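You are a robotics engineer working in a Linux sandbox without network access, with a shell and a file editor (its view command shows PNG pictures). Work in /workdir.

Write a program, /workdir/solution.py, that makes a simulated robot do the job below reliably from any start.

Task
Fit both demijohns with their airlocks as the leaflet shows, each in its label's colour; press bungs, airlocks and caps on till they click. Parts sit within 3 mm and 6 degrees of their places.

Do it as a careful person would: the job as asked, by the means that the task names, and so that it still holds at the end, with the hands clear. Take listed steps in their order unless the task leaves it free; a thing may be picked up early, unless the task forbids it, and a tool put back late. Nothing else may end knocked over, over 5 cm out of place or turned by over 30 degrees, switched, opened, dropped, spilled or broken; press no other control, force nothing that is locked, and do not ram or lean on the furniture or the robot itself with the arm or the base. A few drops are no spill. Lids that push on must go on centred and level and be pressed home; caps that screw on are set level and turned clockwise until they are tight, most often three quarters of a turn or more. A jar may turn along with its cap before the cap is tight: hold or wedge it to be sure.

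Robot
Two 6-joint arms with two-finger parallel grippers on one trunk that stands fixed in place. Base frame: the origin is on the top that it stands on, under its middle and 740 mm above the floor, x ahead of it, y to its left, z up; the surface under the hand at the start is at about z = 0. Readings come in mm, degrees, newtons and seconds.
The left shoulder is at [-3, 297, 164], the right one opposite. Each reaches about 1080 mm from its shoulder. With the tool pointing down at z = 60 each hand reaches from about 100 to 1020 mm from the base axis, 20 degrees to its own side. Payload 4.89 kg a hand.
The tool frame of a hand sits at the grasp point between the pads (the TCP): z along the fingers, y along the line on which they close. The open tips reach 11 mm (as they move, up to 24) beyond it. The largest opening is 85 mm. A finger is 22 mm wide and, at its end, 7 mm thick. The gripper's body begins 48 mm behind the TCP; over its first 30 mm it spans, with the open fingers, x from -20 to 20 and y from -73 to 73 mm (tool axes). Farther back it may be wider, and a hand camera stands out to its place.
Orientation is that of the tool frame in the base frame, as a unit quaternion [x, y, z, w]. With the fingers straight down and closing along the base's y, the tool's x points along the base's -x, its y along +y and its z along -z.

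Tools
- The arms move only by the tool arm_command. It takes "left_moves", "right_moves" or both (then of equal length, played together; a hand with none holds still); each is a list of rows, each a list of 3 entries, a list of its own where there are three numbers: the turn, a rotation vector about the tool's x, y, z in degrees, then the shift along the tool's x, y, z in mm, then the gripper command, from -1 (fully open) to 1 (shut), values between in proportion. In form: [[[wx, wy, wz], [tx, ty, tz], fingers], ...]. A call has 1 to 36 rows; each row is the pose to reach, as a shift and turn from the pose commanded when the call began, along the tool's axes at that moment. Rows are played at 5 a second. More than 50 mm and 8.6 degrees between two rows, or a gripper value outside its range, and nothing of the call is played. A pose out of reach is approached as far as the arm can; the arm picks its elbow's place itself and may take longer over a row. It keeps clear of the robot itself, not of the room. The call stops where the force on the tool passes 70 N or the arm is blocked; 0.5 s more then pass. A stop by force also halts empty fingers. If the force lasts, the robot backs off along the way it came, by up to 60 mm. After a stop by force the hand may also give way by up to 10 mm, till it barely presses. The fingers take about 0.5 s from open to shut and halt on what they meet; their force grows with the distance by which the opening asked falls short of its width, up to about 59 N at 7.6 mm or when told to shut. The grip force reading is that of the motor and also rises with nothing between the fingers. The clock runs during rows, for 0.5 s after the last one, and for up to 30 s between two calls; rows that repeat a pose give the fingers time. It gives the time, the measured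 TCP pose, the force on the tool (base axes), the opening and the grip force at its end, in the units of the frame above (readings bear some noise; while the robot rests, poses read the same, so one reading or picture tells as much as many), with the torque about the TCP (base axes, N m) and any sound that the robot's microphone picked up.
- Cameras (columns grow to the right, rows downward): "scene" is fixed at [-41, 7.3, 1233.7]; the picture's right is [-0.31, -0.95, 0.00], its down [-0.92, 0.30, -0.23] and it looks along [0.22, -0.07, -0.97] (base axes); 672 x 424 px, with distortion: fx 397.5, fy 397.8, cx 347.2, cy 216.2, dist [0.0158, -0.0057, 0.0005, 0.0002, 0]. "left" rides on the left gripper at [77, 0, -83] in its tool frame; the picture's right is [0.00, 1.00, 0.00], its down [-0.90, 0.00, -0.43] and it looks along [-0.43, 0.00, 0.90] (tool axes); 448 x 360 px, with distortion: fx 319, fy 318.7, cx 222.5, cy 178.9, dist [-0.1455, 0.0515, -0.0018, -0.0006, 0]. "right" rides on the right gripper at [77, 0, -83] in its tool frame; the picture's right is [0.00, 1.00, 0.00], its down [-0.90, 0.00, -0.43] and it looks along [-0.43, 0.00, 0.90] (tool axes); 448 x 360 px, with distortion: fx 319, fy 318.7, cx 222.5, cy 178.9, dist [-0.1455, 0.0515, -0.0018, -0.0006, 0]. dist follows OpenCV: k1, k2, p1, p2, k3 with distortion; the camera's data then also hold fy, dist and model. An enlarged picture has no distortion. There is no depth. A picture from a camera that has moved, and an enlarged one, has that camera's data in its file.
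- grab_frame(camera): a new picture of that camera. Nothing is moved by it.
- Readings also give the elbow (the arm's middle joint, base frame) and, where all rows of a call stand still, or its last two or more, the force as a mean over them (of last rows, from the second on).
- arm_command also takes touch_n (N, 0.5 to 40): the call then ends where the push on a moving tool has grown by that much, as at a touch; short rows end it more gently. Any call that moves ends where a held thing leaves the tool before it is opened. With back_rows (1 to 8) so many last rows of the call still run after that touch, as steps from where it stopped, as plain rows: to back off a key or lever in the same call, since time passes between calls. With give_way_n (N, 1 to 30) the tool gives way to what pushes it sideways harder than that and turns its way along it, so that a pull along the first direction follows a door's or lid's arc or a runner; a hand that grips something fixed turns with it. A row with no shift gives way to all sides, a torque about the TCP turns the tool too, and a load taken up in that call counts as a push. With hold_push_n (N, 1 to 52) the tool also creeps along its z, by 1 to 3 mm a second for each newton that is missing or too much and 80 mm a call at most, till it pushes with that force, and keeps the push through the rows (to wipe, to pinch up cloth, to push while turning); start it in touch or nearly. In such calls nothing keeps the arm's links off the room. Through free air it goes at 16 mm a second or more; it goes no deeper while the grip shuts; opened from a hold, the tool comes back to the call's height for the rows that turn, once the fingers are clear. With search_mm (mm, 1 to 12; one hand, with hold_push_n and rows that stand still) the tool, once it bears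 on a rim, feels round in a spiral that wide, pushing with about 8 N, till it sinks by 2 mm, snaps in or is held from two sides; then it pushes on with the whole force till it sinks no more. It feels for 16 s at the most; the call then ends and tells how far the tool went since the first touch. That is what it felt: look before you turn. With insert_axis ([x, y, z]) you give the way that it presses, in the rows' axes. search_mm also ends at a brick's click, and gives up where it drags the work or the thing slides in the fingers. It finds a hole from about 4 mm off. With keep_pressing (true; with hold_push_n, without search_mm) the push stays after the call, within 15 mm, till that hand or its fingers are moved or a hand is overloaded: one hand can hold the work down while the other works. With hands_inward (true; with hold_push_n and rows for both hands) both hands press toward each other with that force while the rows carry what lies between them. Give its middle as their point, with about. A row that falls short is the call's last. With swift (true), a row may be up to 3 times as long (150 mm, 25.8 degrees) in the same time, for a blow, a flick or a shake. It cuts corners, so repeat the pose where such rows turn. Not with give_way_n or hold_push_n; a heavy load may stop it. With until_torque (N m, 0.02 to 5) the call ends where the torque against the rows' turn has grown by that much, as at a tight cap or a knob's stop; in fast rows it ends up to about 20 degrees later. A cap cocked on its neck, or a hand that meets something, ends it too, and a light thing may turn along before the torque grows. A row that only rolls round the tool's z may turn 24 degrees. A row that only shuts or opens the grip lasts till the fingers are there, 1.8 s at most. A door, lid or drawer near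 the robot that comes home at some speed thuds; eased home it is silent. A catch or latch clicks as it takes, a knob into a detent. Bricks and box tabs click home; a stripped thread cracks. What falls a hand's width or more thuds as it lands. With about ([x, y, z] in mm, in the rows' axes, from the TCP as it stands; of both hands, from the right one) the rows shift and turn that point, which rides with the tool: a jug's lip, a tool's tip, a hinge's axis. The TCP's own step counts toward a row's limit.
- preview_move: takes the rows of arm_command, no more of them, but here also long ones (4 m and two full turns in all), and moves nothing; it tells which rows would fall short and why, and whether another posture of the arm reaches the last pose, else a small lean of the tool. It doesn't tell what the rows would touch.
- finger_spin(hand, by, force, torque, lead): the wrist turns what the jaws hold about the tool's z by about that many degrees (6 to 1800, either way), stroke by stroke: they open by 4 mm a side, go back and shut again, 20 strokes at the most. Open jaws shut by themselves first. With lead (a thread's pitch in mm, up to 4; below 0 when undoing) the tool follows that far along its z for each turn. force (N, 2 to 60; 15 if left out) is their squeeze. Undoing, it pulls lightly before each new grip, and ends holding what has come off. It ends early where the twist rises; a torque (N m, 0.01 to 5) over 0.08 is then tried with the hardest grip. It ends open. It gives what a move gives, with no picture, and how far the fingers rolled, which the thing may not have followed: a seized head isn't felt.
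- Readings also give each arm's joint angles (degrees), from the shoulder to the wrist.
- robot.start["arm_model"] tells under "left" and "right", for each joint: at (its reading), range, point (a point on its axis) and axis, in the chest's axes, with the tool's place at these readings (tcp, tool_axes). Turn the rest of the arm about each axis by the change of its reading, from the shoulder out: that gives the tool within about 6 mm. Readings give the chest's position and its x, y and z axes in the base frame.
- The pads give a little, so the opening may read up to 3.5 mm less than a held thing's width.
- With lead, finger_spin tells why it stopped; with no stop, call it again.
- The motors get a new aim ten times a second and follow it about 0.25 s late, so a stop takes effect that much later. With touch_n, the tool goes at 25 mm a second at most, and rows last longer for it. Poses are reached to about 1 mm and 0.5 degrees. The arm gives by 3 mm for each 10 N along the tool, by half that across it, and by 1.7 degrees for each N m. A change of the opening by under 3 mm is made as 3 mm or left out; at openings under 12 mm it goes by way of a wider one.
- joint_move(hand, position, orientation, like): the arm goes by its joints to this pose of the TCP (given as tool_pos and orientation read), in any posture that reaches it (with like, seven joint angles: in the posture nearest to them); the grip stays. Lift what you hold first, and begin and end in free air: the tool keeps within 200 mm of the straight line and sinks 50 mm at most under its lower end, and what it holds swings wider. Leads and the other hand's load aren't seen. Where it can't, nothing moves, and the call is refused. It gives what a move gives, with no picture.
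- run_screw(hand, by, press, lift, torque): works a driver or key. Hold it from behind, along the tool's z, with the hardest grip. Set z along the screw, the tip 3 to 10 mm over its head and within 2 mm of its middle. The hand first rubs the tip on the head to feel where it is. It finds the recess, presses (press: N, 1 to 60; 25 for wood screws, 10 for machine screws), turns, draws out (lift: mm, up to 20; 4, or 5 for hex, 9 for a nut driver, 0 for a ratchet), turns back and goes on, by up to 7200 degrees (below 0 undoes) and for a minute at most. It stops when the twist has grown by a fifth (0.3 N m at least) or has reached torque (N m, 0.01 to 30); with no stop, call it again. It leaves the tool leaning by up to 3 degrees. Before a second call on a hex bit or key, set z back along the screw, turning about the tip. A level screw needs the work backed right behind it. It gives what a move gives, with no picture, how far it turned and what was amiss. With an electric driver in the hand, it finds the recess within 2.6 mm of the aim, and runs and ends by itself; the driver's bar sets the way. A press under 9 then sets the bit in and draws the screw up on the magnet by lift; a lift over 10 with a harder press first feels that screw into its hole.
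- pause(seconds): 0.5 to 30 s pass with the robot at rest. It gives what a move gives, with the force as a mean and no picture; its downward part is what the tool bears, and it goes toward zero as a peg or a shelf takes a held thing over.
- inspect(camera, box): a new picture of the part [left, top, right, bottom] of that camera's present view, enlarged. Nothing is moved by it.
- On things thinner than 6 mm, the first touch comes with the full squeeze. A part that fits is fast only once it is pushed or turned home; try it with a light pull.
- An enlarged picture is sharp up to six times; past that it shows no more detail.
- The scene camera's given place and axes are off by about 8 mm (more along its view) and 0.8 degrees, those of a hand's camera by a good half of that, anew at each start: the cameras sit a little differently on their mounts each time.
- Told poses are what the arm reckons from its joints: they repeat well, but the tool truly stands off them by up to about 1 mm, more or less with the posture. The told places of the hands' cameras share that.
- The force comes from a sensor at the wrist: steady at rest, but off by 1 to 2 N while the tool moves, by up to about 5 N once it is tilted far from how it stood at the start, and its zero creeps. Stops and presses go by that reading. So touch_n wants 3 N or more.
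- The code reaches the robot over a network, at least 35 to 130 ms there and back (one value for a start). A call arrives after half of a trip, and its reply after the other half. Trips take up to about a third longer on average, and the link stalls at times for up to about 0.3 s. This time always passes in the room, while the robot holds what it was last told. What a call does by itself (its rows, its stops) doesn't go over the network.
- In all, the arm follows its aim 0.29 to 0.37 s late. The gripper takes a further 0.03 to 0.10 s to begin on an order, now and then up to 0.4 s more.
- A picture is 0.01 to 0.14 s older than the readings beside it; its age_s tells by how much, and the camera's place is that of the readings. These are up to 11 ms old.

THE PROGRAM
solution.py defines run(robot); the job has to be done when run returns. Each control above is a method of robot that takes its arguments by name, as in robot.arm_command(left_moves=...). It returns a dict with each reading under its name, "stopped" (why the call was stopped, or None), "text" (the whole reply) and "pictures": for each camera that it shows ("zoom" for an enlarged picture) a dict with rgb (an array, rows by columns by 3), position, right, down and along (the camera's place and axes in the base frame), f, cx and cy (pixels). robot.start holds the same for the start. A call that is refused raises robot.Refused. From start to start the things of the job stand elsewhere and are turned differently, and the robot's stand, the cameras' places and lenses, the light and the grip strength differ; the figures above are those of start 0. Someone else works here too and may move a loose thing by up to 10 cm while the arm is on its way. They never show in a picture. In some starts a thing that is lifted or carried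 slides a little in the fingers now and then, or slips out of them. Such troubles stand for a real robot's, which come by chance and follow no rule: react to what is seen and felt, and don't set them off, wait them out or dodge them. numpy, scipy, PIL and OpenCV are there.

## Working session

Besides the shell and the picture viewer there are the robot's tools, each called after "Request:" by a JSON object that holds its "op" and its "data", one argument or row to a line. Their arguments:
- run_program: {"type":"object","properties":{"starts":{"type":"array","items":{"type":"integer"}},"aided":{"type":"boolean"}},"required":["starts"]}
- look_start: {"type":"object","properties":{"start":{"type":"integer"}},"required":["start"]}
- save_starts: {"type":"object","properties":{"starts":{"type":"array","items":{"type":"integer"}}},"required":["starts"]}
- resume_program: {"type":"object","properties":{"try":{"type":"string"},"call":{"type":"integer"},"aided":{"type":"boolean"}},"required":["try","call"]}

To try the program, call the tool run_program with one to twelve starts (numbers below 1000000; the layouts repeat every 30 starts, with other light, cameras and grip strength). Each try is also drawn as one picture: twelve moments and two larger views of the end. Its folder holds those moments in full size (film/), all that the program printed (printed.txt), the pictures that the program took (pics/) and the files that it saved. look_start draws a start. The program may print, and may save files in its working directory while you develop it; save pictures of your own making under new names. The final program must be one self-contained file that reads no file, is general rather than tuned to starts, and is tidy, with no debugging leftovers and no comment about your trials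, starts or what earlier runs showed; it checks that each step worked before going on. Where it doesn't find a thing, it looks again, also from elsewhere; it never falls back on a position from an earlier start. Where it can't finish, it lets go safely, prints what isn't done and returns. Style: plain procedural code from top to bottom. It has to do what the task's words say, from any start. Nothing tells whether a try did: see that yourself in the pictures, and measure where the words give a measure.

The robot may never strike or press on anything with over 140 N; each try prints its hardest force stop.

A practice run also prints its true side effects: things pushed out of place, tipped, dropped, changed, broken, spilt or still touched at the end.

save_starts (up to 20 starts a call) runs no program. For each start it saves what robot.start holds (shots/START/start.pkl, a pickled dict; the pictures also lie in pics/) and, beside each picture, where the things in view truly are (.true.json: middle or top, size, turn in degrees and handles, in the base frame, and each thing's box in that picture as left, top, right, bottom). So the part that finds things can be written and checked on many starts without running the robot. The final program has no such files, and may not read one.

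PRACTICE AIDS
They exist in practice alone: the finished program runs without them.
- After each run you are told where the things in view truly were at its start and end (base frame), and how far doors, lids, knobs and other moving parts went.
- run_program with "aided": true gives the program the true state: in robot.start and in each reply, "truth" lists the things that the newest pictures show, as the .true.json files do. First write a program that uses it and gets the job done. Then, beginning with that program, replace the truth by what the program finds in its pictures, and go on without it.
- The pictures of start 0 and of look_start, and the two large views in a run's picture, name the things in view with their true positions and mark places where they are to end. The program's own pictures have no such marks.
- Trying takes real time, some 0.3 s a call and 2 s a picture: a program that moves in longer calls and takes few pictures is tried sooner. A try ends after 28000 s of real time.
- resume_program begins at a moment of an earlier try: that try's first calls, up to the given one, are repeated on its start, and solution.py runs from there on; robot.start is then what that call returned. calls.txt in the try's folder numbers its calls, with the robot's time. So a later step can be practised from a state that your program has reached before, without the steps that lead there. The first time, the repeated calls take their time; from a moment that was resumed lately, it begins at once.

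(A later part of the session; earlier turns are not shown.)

```bash
cd /workdir && cat src/p9_job.py; cat dev/tail.py; cat dev/brief.sh dev/mk.sh dev/ed.py dev/lib.py dev/show.py
```

```text
# ---------------------------------------------------------------- handling the parts
# A hold is a plan that has been carried out as far as the grasp: its grip is kept up to date from then on.

PRESS_OPENING = {"bung": 14, "airlock": 28, "cap": 20}
SEATED_WITHIN = {"bung": 8, "airlock": 6, "cup": 3, "cap": 5.5}
FINGERS_DOWN = np.diag([-1.0, 1, -1])


def holding(job, hold):
    return hold["rule"]["squeeze"] + 1.2 < job["reading"][hold["hand"] + "_grip_width"] < hold["rule"]["width"] + 2.5


def squared(grip):
    """A grip as the shutting fingers leave it: the part midway between them, its axis across theirs."""
    return make_pose(turn([0, np.degrees(np.arctan2(grip[0, 2], grip[2, 2])), 0]), grip[:3, 3] * [1, 0, 1])


def still_there(job, hand, part):
    """Looks at a part from where the hand is and brings its pose up to date; False if it has moved."""
    kind, colour, place = part["kind"], part["colour"], part["pose"][:3, 3]
    picture = zoom_on(job, hand, place, 130)
    if (place[2] > 100 or blocked_share(picture["pose"][:3, 3], place, standing_solids(job), []) > 0.35
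            or match([picture], kind, colour, part["pose"])[1][0] < 100):
        return True
    if kind == "cup":
        share, pose = fit_edges([picture], kind, part["pose"], 3 * np.eye(3)[:2], 4 * UP)
    else:
        pose = refine([picture], kind, colour, part["pose"], np.eye(3)[:2], UP, 0.3)
        share = explained([picture], kind, colour, pose)
    distance, angle = apart(pose, part["pose"])
    if share < 0.25 or distance > 5 or angle > 7:
        return False
    part["pose"] = pose
    return True


def seen_in_hand(picture, part, grip):
    """Where near a grip the part shows between the fingers, and how much better it fits there than at that grip."""
    kind, colour, tool = part["kind"], part["colour"], picture["tool"]
    slides, pivot, pose = tool[:3, [0, 2]].T, tool[:3, 1], tool @ grip
    turned = {angle: make_pose(turn(angle * pivot) @ pose[:3, :3], pose[:3, 3]) for angle in range(-36, 37, 9)}
    if kind == "cup":
        before, _ = fit_edges([picture], kind, pose, 1.2 * slides, 2 * pivot)
        share, pose = max((fit_edges([picture], kind, guess, 8 * slides, 8 * pivot) for guess in turned.values()),
                          key=lambda option: option[0])
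    else:
        before, steps = explained([picture], kind, colour, pose), level_grid([-15, -15], [16, 16], 1.5, 0).reshape(-1, 3)
        tolls = 4 * np.linalg.norm(steps, axis=1)
        _, pose = max((best_shift([picture], kind, colour, guess, steps[:, :2] @ slides, tolls + 1.5 * abs(angle))
                       for angle, guess in turned.items()), key=lambda option: option[0])
        pose = refine([picture], kind, colour, pose, slides, pivot, 0.3)
        share = explained([picture], kind, colour, pose)
    return np.linalg.inv(tool) @ pose, share - before


def has_slid(job, hold):
    """Compares the held part with how it looked when it was grasped; True, with the grip put right, if it has slid."""
    picture = zoom_on(job, hold["hand"], (tool_pose(job, hold["hand"]) @ hold["grip"])[:3, 3], 120)
    looks, gain = seen_in_hand(picture, hold["part"], hold.get("looks", hold["grip"]))
    slid = "looks" in hold and gain > 0.13
    if slid:
        hold["grip"] = squared(looks @ np.linalg.inv(hold["looks"]) @ hold["grip"])
    if slid or "looks" not in hold:
        hold["looks"] = looks
    return slid


def move_to(job, hand, tool, opening, other_joints=PARKED):
    """Takes the empty hand to a pose by a clear way, with its fingers at this opening."""
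    job["opening"][hand] = opening
    if not reach(job, hand, joints_for(hand, tool)[0], other_joints):
        return False
    if abs(job["reading"][hand + "_grip_width"] - opening) > 2:
        set_fingers(job, hand, opening)
    return True


def follow(job, hand, path, **options):
    """Moves the hand straight from pose to pose; True if it got to the last one."""
    corners = [tool_pose(job, hand)] + list(path)
    poses = [pose for a, b in zip(corners, corners[1:]) for pose in straight(a, b, 15)]
    return play(job, hand, poses + poses[-1:], **options) and apart(tool_pose(job, hand), path[-1])[0] < 3


def back_off(job, hand, tool):
    """Draws the hand back from a pose on the bench, along the way that it came."""
    for _ in range(3):
        path = [pose for pose in bench_path(tool)[:0:-1] if pose[2, 3] > tool_pose(job, hand)[2, 3] + 3]
        if follow(job, hand, path + bench_path(tool)[:1]) or not lost_hold(job):
            return


def pick_up(job, part, plan):
    """Takes a part as planned and lifts it; the hold, or None."""
    hand, hold = plan["hand"], None
    on_part = np.linalg.inv(part["pose"]) @ plan["tool"]
    job["parts"].append(part)
    if not move_to(job, hand, bench_path(plan["tool"])[0], plan["opening"], plan["other_joints"]):
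        job["failed"].append((hand, plan["tool"]))
        return None
    forget(job, part)
    if not still_there(job, hand, part):
        return None
    tool = part["pose"] @ on_part
    arrived = follow(job, hand, bench_path(tool)[1:], touch_n=6)
    there = still_there(job, hand, part)
    if there and arrived:
        set_fingers(job, hand, plan["rule"]["squeeze"])
        if holding(job, plan):
            hold = dict(plan, part=part, grip=squared(np.linalg.inv(tool_pose(job, hand)) @ part["pose"]))
            has_slid(job, hold)
        else:
            set_fingers(job, hand, plan["opening"])
    if there and hold is None:
        job["failed"].append((hand, tool))
    back_off(job, hand, tool)
    return hold if hold is not None and holding(job, hold) else None


def carry(job, hold, goal_options, path_to):
    """Takes a held part to the start of the path to one of its goals; the tool pose of that goal, or None."""
    hand = hold["hand"]
    has_slid(job, hold)
    for _ in range(4):
        options = goal_options(hold)
        if not options:
            break
        starts = joints_for(hand, [path_to(tool)[0] for _, tool in options])
        order = np.argsort([cost for cost, _ in options] + joint_cost(starts, joints_now(job, hand)) / 25)
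        for k in order[:4]:
            arrived = travel(job, hand, starts[k], load_of(hold))
            if arrived or not holding(job, hold):
                break
        if not (arrived and holding(job, hold)):
            break
        if not has_slid(job, hold):
            return options[k][1]
    return None


def lower(job, hand, tool, gently, beyond):
    """Lowers the hand till it touches, at most a little beyond a pose; how far above that pose it halted."""
    if glide(job, hand, shifted(tool, gently * UP), touch_n=8):
        glide(job, hand, shifted(tool, -beyond * UP), step=3, touch_n=4)
    return tool_pose(job, hand)[2, 3] - tool[2, 3]


def rise(job, hand, height):
    goal = shifted(tool_pose(job, hand), height * UP)
    for _ in range(3):
        if glide(job, hand, goal, step=15) or not lost_hold(job):
            return


def put_down(job, hold):
    """Lays a held part down at an open place on the bench, and lets go."""
    hand = hold["hand"]
    tool = carry(job, hold, lambda hold: spare_options(job, hold), bench_path)
    if not holding(job, hold):
        return
    if tool is None:
        tool = shifted(tool_pose(job, hand), -(tool_pose(job, hand) @ hold["grip"])[2, 3] * UP)
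    else:
        follow(job, hand, bench_path(tool)[1:-2], touch_n=8)
    lower(job, hand, tool, 14, 3)
    tool = tool_pose(job, hand)
    set_fingers(job, hand, hold["rule"]["width"] + 12)
    back_off(job, hand, tool)


def set_on_seat(job, hold, seat):
    """Sets a held part onto its seat and lets go; it stays in the hand if it won't go on."""
    hand, kind = hold["hand"], hold["rule"]["kind"]
    for _ in range(3):
        tool = carry(job, hold, lambda hold: seat_options(job, hold, seat), seat_path)
        if tool is None:
            return
        glide(job, hand, seat_path(tool)[0])
        above = lower(job, hand, tool, 36, 4)
        if above > SEATED_WITHIN[kind] and kind != "cup" and holding(job, hold):
            play(job, hand, [tool_pose(job, hand)] * 3, hold_push_n=9, search_mm=5, insert_axis=(-tool[2, :3]).tolist())
            above = tool_pose(job, hand)[2, 3] - tool[2, 3]
        if above < SEATED_WITHIN[kind] or not holding(job, hold):
            set_fingers(job, hand, hold["rule"]["width"] + 12)
        rise(job, hand, 75 - above)
        if not holding(job, hold):
            return


def come_over(job, hand, place, opening, headings):
    """Brings the fingertips, pointing down, over a place; the tool pose at which they would reach it, or None."""
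    tools = [make_pose(turn([0, 0, heading]) @ FINGERS_DOWN, place + tip_reach(opening) * UP) for heading in headings]
    costs = path_costs(job, hand, [seat_path(shifted(tool, 10 * UP)) for tool in tools], opening, None, PARKED, 4)
    costs += joint_cost(joints_for(hand, tools), joints_now(job, hand)) / 25
    for k in np.argsort(costs)[:3]:
        if np.isfinite(costs[k]) and move_to(job, hand, shifted(tools[k], 60 * UP), opening):
            return tools[k]
    return None


def press_home(job, hand, kind, seat):
    """Presses a part down with the fingertips, harder by degrees, till it clicks.

    Gives how far it then stands above its seat, or None if it isn't there."""
    above = None
    for _ in range(2):
        tool = come_over(job, hand, apply(seat, HULLS[kind][-1][2] * UP), PRESS_OPENING[kind], range(0, 360, 15))
        if tool is None:
            break
        above = lower(job, hand, tool, 16, 4)
        for force in (10, 18, 26, 34, 42, 50):
            if (job["clicked"] and above < 2.5) or not -3 < above < 20:
                break
            play(job, hand, [tool_pose(job, hand)] * 6, hold_push_n=force)
            above = tool_pose(job, hand)[2, 3] - tool[2, 3]
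        rise(job, hand, 50)
        if above < -3:
            return None
        if job["clicked"] and above < 2.5:
            break
    return above


def cup_offset(job, hand, neck):
    """How far the cup's top stands off the airlock's middle, from straight above; None if it doesn't show."""
    rim = neck + AIRLOCK_RIM * UP
    picture = look_down(job, rim, [hand])
    if picture is None:
        return None
    rim, _ = circles_centre(picture, rim, 15, 19)
    top, plainness = circles_centre(picture, rim - 9 * UP, 9.3, 11.2)
    return (top - rim) * [1, 1, 0] if plainness > 0.1 else None


def centre_cup(job, hand, neck):
    """Slides the cup to the airlock's middle with the shut fingertips.

    Gives how far it then stands off that middle, or None if it isn't there."""
    offset = cup_offset(job, hand, neck)
    for _ in range(6):
        if offset is None or np.linalg.norm(offset) < 1.5:
            break
        stroke = -unit(offset) * min(np.linalg.norm(offset), 4)
        heading = np.degrees(np.arctan2(offset[1], offset[0]))
        top = neck + (SEATS["cup"] + 18) * UP - stroke / 2
        tool = come_over(job, hand, top, 0, heading + np.array([0, 180, 20, -20, 160, 200]))
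        if tool is None:
            break
        if abs(lower(job, hand, tool, 14, 4)) < 3:
            start = tool_pose(job, hand)
            goal = shifted(start, stroke)
            play(job, hand, [start] * 2 + straight(start, goal, 1) + [goal] * 2, hold_push_n=5)
        rise(job, hand, 50)
        offset = cup_offset(job, hand, neck)
    return None if offset is None else np.linalg.norm(offset)


# ---------------------------------------------------------------- the job

def finish(job, hand, part, colour):
    """Brings a part that was left at its seat home; True if it is home.

    One that stands proud of its seat is listed as loose again, to be taken off."""
    kind, neck = part["kind"], job["measured"][colour, hand]
    job["fitted"][colour].append(kind)
    off = centre_cup(job, hand, neck) if kind == "cup" else press_home(job, hand, kind, seat_pose(neck, kind))
    if off is not None and (off < 2.5 or kind == "cup"):
        return True
    job["fitted"][colour].pop()
    if off is not None:
        job["parts"].append(dict(part, pose=shifted(seat_pose(neck, kind), off * UP)))
    return False


def fit(job, kind, colour):
    """Fits one part to the demijohn of this colour; False if that couldn't be done."""
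    last_seen = None
    for _ in range(12):
        seat = seat_pose(job["necks"][colour], kind)
        part = min(search(job, kind, colour, last_seen), key=lambda part: apart(part["pose"], seat)[0], default=None)
        if part is None:
            return False
        forget(job, part)
        last_seen = part["pose"][:3, 3]
        plan = choose_plan(job, part, seat)
        if plan is None:
            job["barren"].append({"place": last_seen, "colour": part["colour"] or "white"})
            continue
        hand = plan["hand"]
        neck = measure_neck(job, colour, hand)
        if neck is None:
            return False
        hold = pick_up(job, part, plan)
        if hold is None:
            continue
        job["clicked"] = False
        if plan["direct"]:
            set_on_seat(job, hold, seat_pose(neck, kind))
        if holding(job, hold):
            put_down(job, hold)
        last_seen = (tool_pose(job, hand) @ hold["grip"])[:3, 3]
        if np.linalg.norm((last_seen - neck)[:2]) < 50 and finish(job, hand, part, colour):
            return True
    return False


def park(job):
    for hand in HANDS + HANDS[:1]:
        job["opening"][hand] = 85
        travel(job, hand, PARKED)


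def new_job(robot):
    """All that the program knows and keeps track of."""
    job = {"robot": robot, "reading": robot.start, "clicked": False, "rng": np.random.default_rng(0),
           "opening": dict.fromkeys(HANDS, 85), "fix": dict.fromkeys(HANDS, np.eye(4)), "wood": dict.fromkeys(HANDS),
           "tall": [UNSEEN], "low": [], "parts": [], "spots": [], "barren": [], "necks": {}, "measured": {},
           "failed": [], "fitted": {colour: [] for colour in COLOURS}}
    job["lens"] = {hand: as_picture(job, hand, robot.start["pictures"][hand]) for hand in HANDS}
    job["mount"] = {hand: np.linalg.inv(tool_pose(job, hand)) @ job["lens"][hand]["told"] for hand in HANDS}
    return job


def run(robot):
    job = new_job(robot)
    park(job)
    if learn_bench(job) and read_labels(job):
        examine_spots(job, [named(kind, colour) for kind in STEPS for colour in COLOURS], 14)
        for step, colour in itertools.product(range(len(STEPS)), COLOURS):
            if len(job["fitted"][colour]) == step:
                fit(job, STEPS[step], colour)
    park(job)
    undone = [f"{kind} on the {colour} demijohn" for kind in STEPS for colour in COLOURS
              if kind not in job["fitted"][colour]]
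    print("Not done: " + ", ".join(undone) if undone else "Both demijohns are fitted.")


# ================================================================ DEV ONLY
import pickle, time, traceback, functools
np.set_printoptions(precision=1, suppress=True, linewidth=200)
DEV = {"depth": 0, "truth": {}, "pics": [], "job": None, "events": []}

def _t(job): return f"[{job['reading']['clock']:6.1f}]" if job else ""
_LOG = open("log.txt", "w")
def _say(*a): print(_t(DEV["job"]), " " * DEV["depth"], *a, file=_LOG, flush=True)
def _axis(p): return f"{p[:3,3]} tilt {angle_between(p[:3,2],UP):.0f} hd {np.degrees(np.arctan2(p[1,2],p[0,2])):.0f}"
def _truth(kind, colour, place, fresh=True):
    name = {"cup": "bubble cup", "cap": f"{colour} airlock cap"}.get(kind, f"{colour} {kind}")
    ts = [t for t in DEV.get("last", []) if t["name"] == name]
    if not ts: return "T?"
    t = min(ts, key=lambda t: np.linalg.norm(np.array(t["centre"]) - place))
    return f"err {place - np.array(t['centre'])} Ttilt {t['tilt']}"

_call = call
def call(job, name, **arguments):
    DEV["job"] = job; DEV["n"] = DEV.get("n", 0) + 1
    p0 = {h: np.array(job["reading"][h + "_tool_pos"]) for h in HANDS}
    reply = _call(job, name, **arguments)
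    if "truth" in reply: DEV["last"] = reply["truth"]
    heard = [l for l in reply["text"].splitlines() if l.startswith(("heard", "felt", "search"))]
    st = reply.get("stopped")
    if (st and "as much as was asked" not in st and "search_mm" not in arguments) or heard: _say("!! call", DEV["n"], (st or "")[:110], heard)
    far = [l[55:] for l in reply["text"].splitlines() if "out of reach" in l]
    if far: _say("!! FAR", DEV["n"], far)
    if "search_mm" in arguments:
        h = "left" if "left_moves" in arguments else "right"
        _say("SEARCH", np.array(reply[h + "_tool_pos"]) - p0[h], (st or "")[30:70])
    return reply

_take = take
def take(job, hand, box_px=None):
    p = _take(job, hand, box_px); p["n"] = DEV["n"]; p["truth"] = DEV.get("last"); p["ctx"] = list(DEV.get("stack", [])); DEV["pics"].append(p); return p

def _wrap(name, after=None, before=None):
    f = globals()[name]
    @functools.wraps(f)
    def g(*a, **k):
        if before: _say(name, ">", before(*a, **k))
        DEV["depth"] += 1; DEV.setdefault("stack", []).append(name); t0 = time.process_time()
        try: r = f(*a, **k)
        finally: DEV["depth"] -= 1; DEV["stack"].pop()
        if after:
            s = after(r, *a, **k)
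            if s is not None: _say(name, s, f"#{DEV.get('n')} cpu {time.process_time()-t0:.1f}")
        return r
    globals()[name] = g

def _last_pic(**k): DEV["pics"][-1].update(k)
def _m(kind, colour, pose):
    g, a = match(DEV["pics"][-1:], kind, colour, pose); _last_pic(fit=(kind, colour, pose)); return f"m {g[0]/max(a[0],1):.2f}/{a[0]:.0f}"
def _rec(r, job, pictures, place, tint):
    pictures[0]["rec"] = dict(ns=[p["n"] for p in pictures], place=place, tint=tint, parts=[dict(q) for q in job["parts"]], low=list(job["low"]), found=r and dict(r))
    if r is None: return f"NONE at {place} {tint} ({len(pictures)} pics)"
    g, a = match(pictures, r["kind"], r["colour"], r["pose"])
    for p in pictures: p["fit"] = (r["kind"], r["colour"], r["pose"])
    return f"{r['colour']} {r['kind']} {_axis(r['pose'])} m {np.round(g/a*100)} {_truth(r['kind'], r['colour'], r['pose'][:3,3])}"
def _grip(g): return None if g is None else f"{g[:3,3]} pitch {(180-np.degrees(np.arctan2(g[0,2],g[2,2]))+180)%360-180:.1f}"
_sih = seen_in_hand
def seen_in_hand(picture, part, grip):
    r = _sih(picture, part, grip); DEV["gain"] = r[1]; return r
def _slid(r, job, hold):
    hand, part = hold["hand"], hold["part"]
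    pose = tool_pose(job, hand) @ hold["grip"]; _last_pic(fit=(part["kind"], part["colour"], pose))
    return f"{'SLID' if r else 'ok'} gain {DEV['gain']:.2f} {_grip(hold['grip'])} w {job['reading'][hand + '_grip_width']} tilt {angle_between(pose[:3,2],UP):.0f} {_truth(part['kind'], part['colour'], pose[:3,3])}"
_wrap("learn_bench", lambda r, job: f"{r} necks {job.get('unlabelled')} low {[s['pose'][:2,3] for s in job['low']]} spots {len(job['spots'])}")
_wrap("calibrate", lambda r, *a: "NONE" if r is None else None)
_wrap("label_tints", lambda r, *a: f"{r}")
_wrap("read_labels", lambda r, job: f"{r} {job['necks']}")
_wrap("recognise", _rec)
_wrap("search", lambda r, job, kind, colour, near: None if r else "NOT FOUND")
_wrap("note_loose_things", lambda r, job, p: f"spots {len(job['spots'])}")
_wrap("look_at", lambda r, job, place, *a, **k: f"NONE {place}" if r is None else None)
_wrap("travel", lambda r, job, hand, goal, load=None: None if r else f"FAILED {hand} {goal} from {joints_now(job, hand)}")
_wrap("circles_centre", lambda r, p, guess, i, o: (p.setdefault("circles", []).append((r[0], i, o)), f"{r[0]} d {r[0]-guess} plain {r[1]:.2f} r{i}")[1])
_wrap("choose_plan", lambda r, job, part, seat: "NONE" if r is None else f"{r['hand']} w{r['rule']['width']} cost {r['cost']:.1f} direct {r['direct']} grip {_grip(r['grip'])} open {r['opening']} lean {angle_between(r['tool'][:3,2],-UP):.0f} park {r['other_joints'][0]}")
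_wrap("still_there", lambda r, job, hand, part: f"{r} {_axis(part['pose'])} {_m(part['kind'], part['colour'], part['pose'])} {_truth(part['kind'], part['colour'], part['pose'][:3,3])}")
_wrap("has_slid", _slid)
_wrap("follow", lambda r, job, hand, path, **k: None if r else f"SHORT {tool_pose(job, hand)[:3,3] - path[-1][:3,3]} {job['reading'][hand + '_contact_force']}")
_wrap("pick_up", lambda r, *a: "NONE" if r is None else None)
_wrap("lower", lambda r, job, hand, tool, *a: f"above {r:.1f} w {job['reading'][hand + '_grip_width']} F {job['reading'][hand + '_contact_force']}")
_wrap("put_down", lambda r, *a: "done", lambda *a: "")
_wrap("set_on_seat", lambda r, job, hold, seat: "STILL HELD" if holding(job, hold) else None)
_wrap("press_home", lambda r, job, hand, kind, seat: f"{r}")
_wrap("cup_offset", lambda r, job, hand, neck: f"{r} {_truth('cup', None, neck + 43 * UP + (0 if r is None else r))}")
_wrap("centre_cup", lambda r, *a: f"{r}")
_wrap("fit", lambda r, job, kind, colour: f"=== {colour} {kind} {r}", lambda job, kind, colour: f"{colour} {kind}")

_run = run
def run(robot):
    try: _run(robot)
    except Exception: traceback.print_exc(); print(traceback.format_exc())
    finally:
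        job = DEV["job"]
        for p in DEV["pics"]:
            p.pop("tints", None); p.pop("unhidden", None); p.pop("edges", None)
            if p["wood"] is None: p["wood"] = job["wood"][p["hand"]]; p["pose"] = p["told"] @ job["fix"][p["hand"]]
        pickle.dump({"pics": DEV["pics"], "job": {k: v for k, v in job.items() if k not in ("robot", "reading")}}, open("dump.pkl", "wb"))
        print("calls", DEV.get("n"), "pics", len(DEV["pics"]), "cpu", round(time.process_time()), "clock", job["reading"]["clock"])
# usage: brief.sh run-prefix  -> unusual lines of each log
for d in /workdir/runs/$1_start*; do echo "== $(basename $d) $(tr '\n' ' ' < $d/printed.txt | cut -c1-200)"; grep -E "FAILED|SHORT|NONE|LOST|False|NOT FOUND|STILL|FAR|SLID|force on|blocked|thud|SEARCH|put_down done|press_home None|centre_cup None" $d/log.txt | grep -v "direct False" | sed -E 's/ +/ /g; s/ cpu [0-9.]+//; s/; the commanded.*\[/ [/' | cut -c1-${2:-130} | head -${3:-14}; done
cd /workdir; cat src/p[0-9]*.py > solution.py; for f in "$@"; do cat dev/$f >> solution.py; done; python -c "import ast;ast.parse(open('/workdir/solution.py').read())"; wc -l solution.py
def sub(f,a,b,n=1):
    f=('/workdir/src/' if f[0]=='p' else '/workdir/')+f
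    s=open(f).read();assert s.count(a)>=1,(f,a);assert n==0 or s.count(a)==n,(f,a,s.count(a));open(f,'w').write(s.replace(a,b))
def cut(f,a,b,new):
    f=('/workdir/src/' if f[0]=='p' else '/workdir/')+f
    s=open(f).read();i=s.index(a);j=s.index(b,i) if b else len(s);open(f,'w').write(s[:i]+new+s[j:])
import glob,pickle,json,sys,time
for f in sorted(glob.glob('/workdir/src/p[0-9]*.py')): exec(compile(open(f).read(),f,'exec'))
np.set_printoptions(precision=2,suppress=True,linewidth=170)
a=np.radians(25.46)
CAM=make_pose(np.c_[[0,1,0],[-np.cos(a),0,-np.sin(a)],[-np.sin(a),0,np.cos(a)]],[77.9,0,-82.7])
def save(name,ims,cols):
    H=max(i.shape[0] for i in ims);W=max(i.shape[1] for i in ims);M=np.zeros(((len(ims)+cols-1)//cols*H,cols*W,3),np.uint8)
    for k,i in enumerate(ims):
        i=np.nan_to_num(i)
        if i.ndim==2:i=np.dstack([i]*3)
        M[k//cols*H:k//cols*H+i.shape[0],k%cols*W:k%cols*W+i.shape[1]]=np.clip(i,0,255)
    cv2.imwrite('/workdir/pics/'+name+'.png',M[:,:,::-1])
def dumps(pat='01[12]_start*'):
    for f in sorted(glob.glob('/workdir/runs/'+pat+'/dump.pkl')):
        yield f.split('/')[-2],pickle.load(open(f,'rb'))
def overlay(p,kind=None,pose=None,text=None):
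    im=p['rgb'].copy()
    if kind is None and 'fit' in p: kind,_,pose=p['fit']
    if kind is not None:
        for m,c in zip(draw_part(p,kind,pose),((0,255,255),(255,0,255))):
            cv2.drawContours(im,cv2.findContours((m>60).astype(np.uint8),cv2.RETR_LIST,cv2.CHAIN_APPROX_NONE)[0],-1,c,1)
    for c,i,o in p.get('circles',[]):
        for r in (i,o): cv2.polylines(im,[np.round(project(p,c+r*ring(60))*16).astype(np.int32)],True,(0,255,255),1,cv2.LINE_AA,4)
    cv2.putText(im,text or str(p.get('n','')),(4,16),0,0.55,(0,0,0),3);cv2.putText(im,text or str(p.get('n','')),(4,16),0,0.55,(255,255,0),1)
    return im
def load(run):
    d=pickle.load(open(glob.glob(f'/workdir/runs/{run}/dump.pkl')[0],'rb'));d['by']={p['n']:p for p in d['pics']};return d
def fake(job,left=PARKED,right=PARKED):
    job['reading']={}
    for h,q in zip(HANDS,(left,right)):
        T=skeleton(h,q)[0][0]
        job['reading'].update({h+'_joint angles':np.insert(q,2,0),h+'_tool_pos':T[:3,3],h+'_orientation':Rotation.from_matrix(T[:3,:3]).as_quat(),h+'_grip_width':85})
    return job
exec(open('/workdir/dev/lib.py').read())
ims=[];plain=False
for a in sys.argv[2:]:
    if a=='plain': plain=True
    elif 'start' in a: d=load(a);name=a.split('start')[1]
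    else:
        n=int(a);p=d['by'].get(n) or d['by'][min(d['by'],key=lambda k:abs(k-n))]
        if plain: p=dict(p);p.pop('fit',None)
        ims.append(overlay(p,text=f"{name}#{p['n']}"))
save('a',ims,int(sys.argv[1]))
```

```bash
cd /workdir && sh dev/brief.sh 026 140 14
```

```text
== 026_start10 Both demijohns are fitted. calls 266 pics 85 cpu 39 clock 585.9 
[ 97.8] travel FAILED right [ 96.6 -4.4 136.6 92.6 134.3 1.8] from [ 59.7 9.3 114.1 83.8 115.8 -90. ] #41
[ 287.6] put_down done #127
[ 342.9] SEARCH [ -0.8 -1.1 -18.9] it sank and bears again, or is held fro
[ 401.6] SEARCH [ 1.2 0.3 -16.8] it sank and bears again, or is held from
[ 519.8] SEARCH [-0.8 -1.6 -4.6] it sank and bears again, or is held from
== 026_start12 Not done: cap on the green demijohn calls 454 pics 145 cpu 87 clock 985.6 
[ 181.7] SEARCH [ 0.2 -1.3 -10.2] it sank and bears again, or is held from
[ 240.2] SEARCH [ 0.9 -1.3 -9.5] it sank and bears again, or is held from
[ 445.4] has_slid SLID gain 0.26 [-10.4 -0. 38.1] pitch -20.4 w 20.3 tilt 36 err [-1.8 1.3 -3.8] Ttilt 0 #198
[ 449.1] has_slid SLID gain 0.19 [-19.2 0. 37.2] pitch 11.3 w 20.3 tilt 32 err [-11. -6.4 3.6] Ttilt 36 #200
[ 467.2] has_slid SLID gain 0.14 [-20.6 0. 43. ] pitch 3.8 w 20.3 tilt 8 err [-12.4 -0.4 -9.7] Ttilt 4 #213
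[ 476.6] set_on_seat STILL HELD #219
[ 495.9] put_down done #227
[ 523.7] has_slid SLID gain 0.16 [-2.3 -0. 38.7] pitch -27.1 w 20.8 tilt 42 err [-3.2 1.6 -2.3] Ttilt 2 #243
[ 553.6] set_on_seat STILL HELD #261
[ 573.3] put_down done #269
[ 603.6] has_slid SLID gain 0.14 [18.8 -0. 21.7] pitch -59.0 w 20.3 tilt 60 err [-1.7 3.8 -2.5] Ttilt 90 #285
[ 634.4] set_on_seat STILL HELD #303
[ 642.3] put_down done #307
[ 741.3] SEARCH [-1.6 -1.8 -5.1] it sank and bears again, or is held from
== 026_start13 Both demijohns are fitted. calls 262 pics 80 cpu 33 clock 553.1 
[ 232.2] SEARCH [ 2.2 -2. -13.2] it sank and bears again, or is held from
[ 531.9] SEARCH [-0.1 -1.9 -5.1] it sank and bears again, or is held fro
== 026_start14 Both demijohns are fitted. calls 300 pics 92 cpu 35 clock 644.8 
[ 187.0] SEARCH [ 1.4 -0.9 -11.2] it sank and bears again, or is held from
[ 448.0] has_slid SLID gain 0.14 [-2.5 -0. 36. ] pitch 8.5 w 20.8 tilt 9 err [ 1.3 -3.3 -0.5] Ttilt 0 #196
[ 472.7] set_on_seat STILL HELD #214
[ 489.8] put_down done #222
== 026_start15 Not done: airlock on the green demijohn, cup on the green demijohn, cap on the green demijohn calls 375 pics 141 cpu 120 clock 909.8 
[ 209.1] SEARCH [-0.8 -0.7 -9.8] it sank and bears again, or is held fro
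[ 264.3] SEARCH [-0.8 -1.1 -9.1] it sank and bears again, or is held fro
[ 318.8] put_down done #129
[ 371.9] SEARCH [ -0.3 -2. -19.1] it sank and bears again, or is held from
[ 413.1] !! call 171 stopped in row 10 (right hand): the held thing left the tool ['heard: thud']
[ 413.1] follow SHORT [-0.1 0.4 -0.3] [0.5, -1.2, -0.9] #171
[ 414.2] pick_up NONE #172
[ 425.2] travel FAILED right [ 113.4 -7.9 126.9 94.7 114.3 -129.1] from [ 46.7 -33.1 137.5 83.3 85.8 -108.9] #178
[ 425.2] travel FAILED right [ 125.6 -16.6 135.7 103.6 120.5 -148. ] from [ 46.7 -33.1 137.5 83.3 85.8 -108.9] #178
[ 425.2] travel FAILED right [109.7 -6.6 124.1 87. 105.8 61.6] from [ 46.7 -33.1 137.5 83.3 85.8 -108.9] #178
[ 425.2] travel FAILED right [107.6 -32.4 139.5 102.4 104.2 108.1] from [ 46.7 -33.1 137.5 83.3 85.8 -108.9] #178
[ 425.2] look_at NONE [ -14.8 -224.5 28. ] #178
[ 425.2] recognise NONE at [ -14.8 -224.5 28. ] white (1 pics) #178
[ 442.0] recognise NONE at [452.5 -68.7 28. ] white (2 pics) #182
== 026_start16 Both demijohns are fitted. calls 254 pics 78 cpu 31 clock 592.8 
[ 375.2] SEARCH [ -1.7 -0.8 -18.6] 
== 026_start17 Both demijohns are fitted. calls 255 pics 77 cpu 31 clock 591.7 
[ 151.4] recognise NONE at [229.3 592.3 18. ] red (2 pics) #60
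[ 316.8] SEARCH [ -0.6 1.3 -16.5] it sank and bears again, or is held fro
[ 393.1] SEARCH [ 0.3 -2.2 -15.9] 
== 026_start18 Both demijohns are fitted. calls 253 pics 75 cpu 30 clock 566.5 
[ 186.4] SEARCH [-0.6 -1.1 -9.5] it sank and bears again, or is held from
[ 253.9] SEARCH [-0.1 -0.2 -9.8] 
== 026_start19 Both demijohns are fitted. calls 274 pics 84 cpu 34 clock 631.1 
[ 223.3] still_there False [310.5 415.4 15.1] tilt 0 hd 0 m -1.00/1596 err [-39.5 -40.6 0.1] Ttilt 0 #93
[ 226.2] pick_up NONE #94
[ 337.0] has_slid SLID gain 0.46 [35.1 0. 29.9] pitch -69.4 w 35.2 tilt 6 err [-1.2 -1.3 0.2] Ttilt 5 #144
[ 364.0] SEARCH [ -4.1 -2.2 -17.2] 
== 026_start20 Both demijohns are fitted. calls 262 pics 81 cpu 34 clock 579.4 
[ 187.0] SEARCH [ 0.3 -0.7 -9.5] it sank and bears again, or is held from
[ 241.5] SEARCH [ 0. -1.2 -10.1] it sank and bears again, or is held from
[ 328.9] still_there False [ 278.7 -356.4 17.7] tilt 90 hd -35 m -0.83/1074 err [ 79.7 -57.4 -0.3] Ttilt 90 #144
[ 331.7] pick_up NONE #145
== 026_start4 Both demijohns are fitted. calls 352 pics 119 cpu 52 clock 790.9 
[ 225.6] has_slid SLID gain 0.17 [-5. -0. 28.5] pitch -2.7 w 38.8 tilt 18 err [-2.6 -1.5 4.2] Ttilt 3 #97
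[ 227.5] !! call 98 stopped in row 7 (left hand): the held thing left the tool ['heard: thud']
[ 235.8] press_home None #102
[ 235.8] look_at NONE [318.5 -55. 20. ] #102
[ 235.8] look_at NONE [318.5 -55. 20. ] #102
[ 377.3] has_slid SLID gain 0.14 [18.2 -0. 30.4] pitch -39.6 w 36.0 tilt 6 err [-1.5 -3.1 2.9] Ttilt 4 #163
[ 391.0] SEARCH [ -1.7 -1.7 -19.7] it sank and bears again, or is held fro
[ 457.4] put_down done #198
[ 518.9] SEARCH [ -0.5 -1.6 -16.1] 
[ 591.2] choose_plan NONE #256
[ 606.9] choose_plan NONE #264
[ 625.0] choose_plan NONE #272
[ 686.3] still_there False [ 318.5 -323.3 6. ] tilt 0 hd 0 m -0.94/1503 err [-39.5 9.7 0. ] Ttilt 0 #300
[ 686.3] pick_up NONE #300
== 026_start8 Both demijohns are fitted. calls 306 pics 97 cpu 43 clock 711.0 
[ 189.2] SEARCH [ 0.9 -0.9 -10.8] it sank and bears again, or is held from
[ 242.1] SEARCH [ 1.5 -0.2 -9.8] it sank and bears again, or is held from
[ 286.1] has_slid SLID gain 0.22 [30.1 -0. 8.3] pitch -101.7 w 35.1 tilt 4 err [-0.5 -0.4 0.3] Ttilt 4 #124
[ 339.4] still_there False [ 279. -261.7 18.2] tilt 90 hd -174 m 0.02/592 err [ 0. -0.7 0.2] Ttilt 90 #144
[ 342.2] pick_up NONE #145
[ 405.2] put_down done #170
[ 474.2] SEARCH [ 1.6 -0.5 -15.2] it sank and bears again, or is held from
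[ 585.4] still_there False [ 443.5 -399.9 6. ] tilt 0 hd 0 m -1.00/1486 err [89.5 4.1 0. ] Ttilt 0 #250
[ 588.3] pick_up NONE #251
[ 689.4] SEARCH [-0.8 -0.3 -1. ] 
```

```bash
cd /workdir && sed -n '/fit > green cup/,$p' runs/026_start12/log.txt | sed -E 's/ +/ /g; s/ cpu [0-9.]+//' | cut -c1-190 | head -50
```

```text
[ 424.2] fit > green cup
[ 424.2] choose_plan left w21 cost 8.6 direct True grip [-6. 0. 35.] pitch 15.0 open 41 lean 15 park -35.0 #188
[ 428.3] still_there True [141.6 214.5 18. ] tilt 0 hd 0 m 0.99/419 err [ 1.6 -0.5 0. ] Ttilt 0 #190
[ 434.1] still_there True [141.7 214.5 18. ] tilt 0 hd 0 m 0.84/500 err [ 1.7 -0.5 0. ] Ttilt 0 #192
[ 435.9] has_slid ok gain 0.09 [-7. 0. 35.2] pitch 15.2 w 20.3 tilt 0 err [ 0.7 -1.5 0. ] Ttilt 0 #194
[ 438.9] has_slid ok gain 0.05 [-7. 0. 35.2] pitch 15.2 w 20.3 tilt 0 err [ 1.4 -0.7 0.1] Ttilt 0 #196
[ 445.4] has_slid SLID gain 0.26 [-10.4 -0. 38.1] pitch -20.4 w 20.3 tilt 36 err [-1.8 1.3 -3.8] Ttilt 0 #198
[ 449.1] has_slid SLID gain 0.19 [-19.2 0. 37.2] pitch 11.3 w 20.3 tilt 32 err [-11. -6.4 3.6] Ttilt 36 #200
[ 452.0] has_slid ok gain 0.09 [-19.2 0. 37.2] pitch 11.3 w 20.3 tilt 0 err [-11.6 -0.7 -4.3] Ttilt 4 #202
[ 457.6] lower above 28.5 w 20.3 F [-0.2, 0.0, 0.5] #205
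[ 459.4] has_slid ok gain 0.10 [-19.2 0. 37.2] pitch 11.3 w 20.3 tilt 0 err [-11.5 -0.2 -4.3] Ttilt 4 #207
[ 459.4] has_slid ok gain 0.10 [-19.2 0. 37.2] pitch 11.3 w 20.3 tilt 0 err [-11.5 -0.2 -3.3] Ttilt 4 #208
[ 465.4] lower above 28.2 w 20.3 F [-0.3, -0.3, 0.5] #211
[ 467.2] has_slid SLID gain 0.14 [-20.6 0. 43. ] pitch 3.8 w 20.3 tilt 8 err [-12.4 -0.4 -9.7] Ttilt 4 #213
[ 469.3] has_slid ok gain 0.03 [-20.6 0. 43. ] pitch 3.8 w 20.3 tilt 0 err [-13.5 0.2 -8.8] Ttilt 11 #215
[ 474.8] lower above 29.2 w 20.3 F [0.1, -0.4, 0.8] #218
[ 476.6] set_on_seat STILL HELD #219
[ 476.6] put_down > 
[ 476.6] has_slid ok gain 0.02 [-20.6 0. 43. ] pitch 3.8 w 20.3 tilt 0 err [-13.9 -0.3 -8.3] Ttilt 11 #220
[ 482.9] has_slid ok gain 0.01 [-20.6 0. 43. ] pitch 3.8 w 20.3 tilt 0 err [13.5 -3.1 -8.4] Ttilt 12 #222
[ 491.5] lower above -2.4 w 20.3 F [0.3, -0.2, 0.0] #225
[ 495.9] put_down done #227
[ 508.7] recognise None cup [267.3 439.5 18. ] tilt 0 hd 0 m [ 96. 129.] err [0.3 1.5 0. ] Ttilt 0 #235
[ 508.7] choose_plan left w21 cost 8.4 direct True grip [-6. 0. 35.] pitch 15.0 open 41 lean 15 park -35.0 #235
[ 513.2] still_there True [268.3 440.1 18. ] tilt 0 hd 0 m 1.03/419 err [1.3 2.1 0. ] Ttilt 0 #237
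[ 518.9] still_there True [268.1 440.1 18. ] tilt 0 hd 0 m 1.00/497 err [1.1 2.1 0. ] Ttilt 0 #239
[ 520.7] has_slid ok gain 0.04 [-5.6 -0. 35.4] pitch 15.1 w 20.8 tilt 0 err [1.1 1.1 0. ] Ttilt 1 #241
[ 523.7] has_slid SLID gain 0.16 [-2.3 -0. 38.7] pitch -27.1 w 20.8 tilt 42 err [-3.2 1.6 -2.3] Ttilt 2 #243
[ 528.2] has_slid ok gain 0.05 [-2.3 -0. 38.7] pitch -27.1 w 20.8 tilt 0 err [ 0.4 0.5 -3.7] Ttilt 42 #245
[ 534.7] lower above 17.2 w 20.8 F [-1.1, 0.2, 0.5] #248
[ 536.5] has_slid ok gain 0.03 [-2.3 -0. 38.7] pitch -27.1 w 20.8 tilt 0 err [ 0.4 0.4 -4.3] Ttilt 42 #250
[ 536.5] has_slid ok gain 0.03 [-2.3 -0. 38.7] pitch -27.1 w 20.8 tilt 0 err [ 0.4 0.4 -4.3] Ttilt 42 #251
[ 543.2] lower above 16.5 w 20.8 F [-1.3, 0.8, 0.0] #254
[ 545.0] has_slid ok gain 0.02 [-2.3 -0. 38.7] pitch -27.1 w 20.8 tilt 1 err [ 0.3 0.5 -3.5] Ttilt 44 #256
[ 545.0] has_slid ok gain 0.02 [-2.3 -0. 38.7] pitch -27.1 w 20.8 tilt 1 err [ 0.3 0.5 -3.5] Ttilt 44 #257
[ 551.8] lower above 16.3 w 20.8 F [-1.3, 0.7, 0.1] #260
[ 553.6] set_on_seat STILL HELD #261
[ 553.6] put_down > 
[ 553.6] has_slid ok gain 0.04 [-2.3 -0. 38.7] pitch -27.1 w 20.8 tilt 0 err [ 0.9 0.3 -4.5] Ttilt 44 #262
[ 560.3] has_slid ok gain 0.02 [-2.3 -0. 38.7] pitch -27.1 w 20.8 tilt 0 err [ 1.1 -0.5 -4. ] Ttilt 44 #264
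[ 568.9] lower above -2.6 w 20.8 F [0.5, -0.7, 0.2] #267
[ 573.3] put_down done #269
[ 587.6] recognise None cup [279.5 440.1 10.5] tilt 90 hd 119 m [ 97. 119.] err [-0.5 1.1 -0.5] Ttilt 90 #277
[ 587.6] choose_plan left w21 cost 25.8 direct True grip [21. 0. 20.] pitch -90.0 open 41 lean 15 park -35.0 #277
[ 592.3] still_there True [279. 439.9 10.5] tilt 90 hd 118 m 1.22/627 err [-1. 0.9 -0.5] Ttilt 90 #279
[ 598.1] still_there True [278.1 441. 10.5] tilt 90 hd 118 m 1.13/597 err [-1.9 2. -0.5] Ttilt 90 #281
[ 600.5] has_slid ok gain 0.23 [20.2 -0. 19.7] pitch -90.2 w 20.3 tilt 90 err [-1. 3. -0.5] Ttilt 90 #283
[ 603.6] has_slid SLID gain 0.14 [18.8 -0. 21.7] pitch -59.0 w 20.3 tilt 60 err [-1.7 3.8 -2.5] Ttilt 90 #285
[ 610.8] has_slid ok gain 0.08 [18.8 -0. 21.7] pitch -59.0 w 20.3 tilt 0 err [ 3.7 -2.8 3. ] Ttilt 149 #287
[ 616.7] lower above 25.6 w 20.3 F [-1.2, -0.9, -0.2] #290
```

```bash
cd /workdir && python dev/show.py 4 026_start12 plain 194 196 198 200 241 243 283 285 026_start14 194 196 198 200
```

```text
(no output)
```

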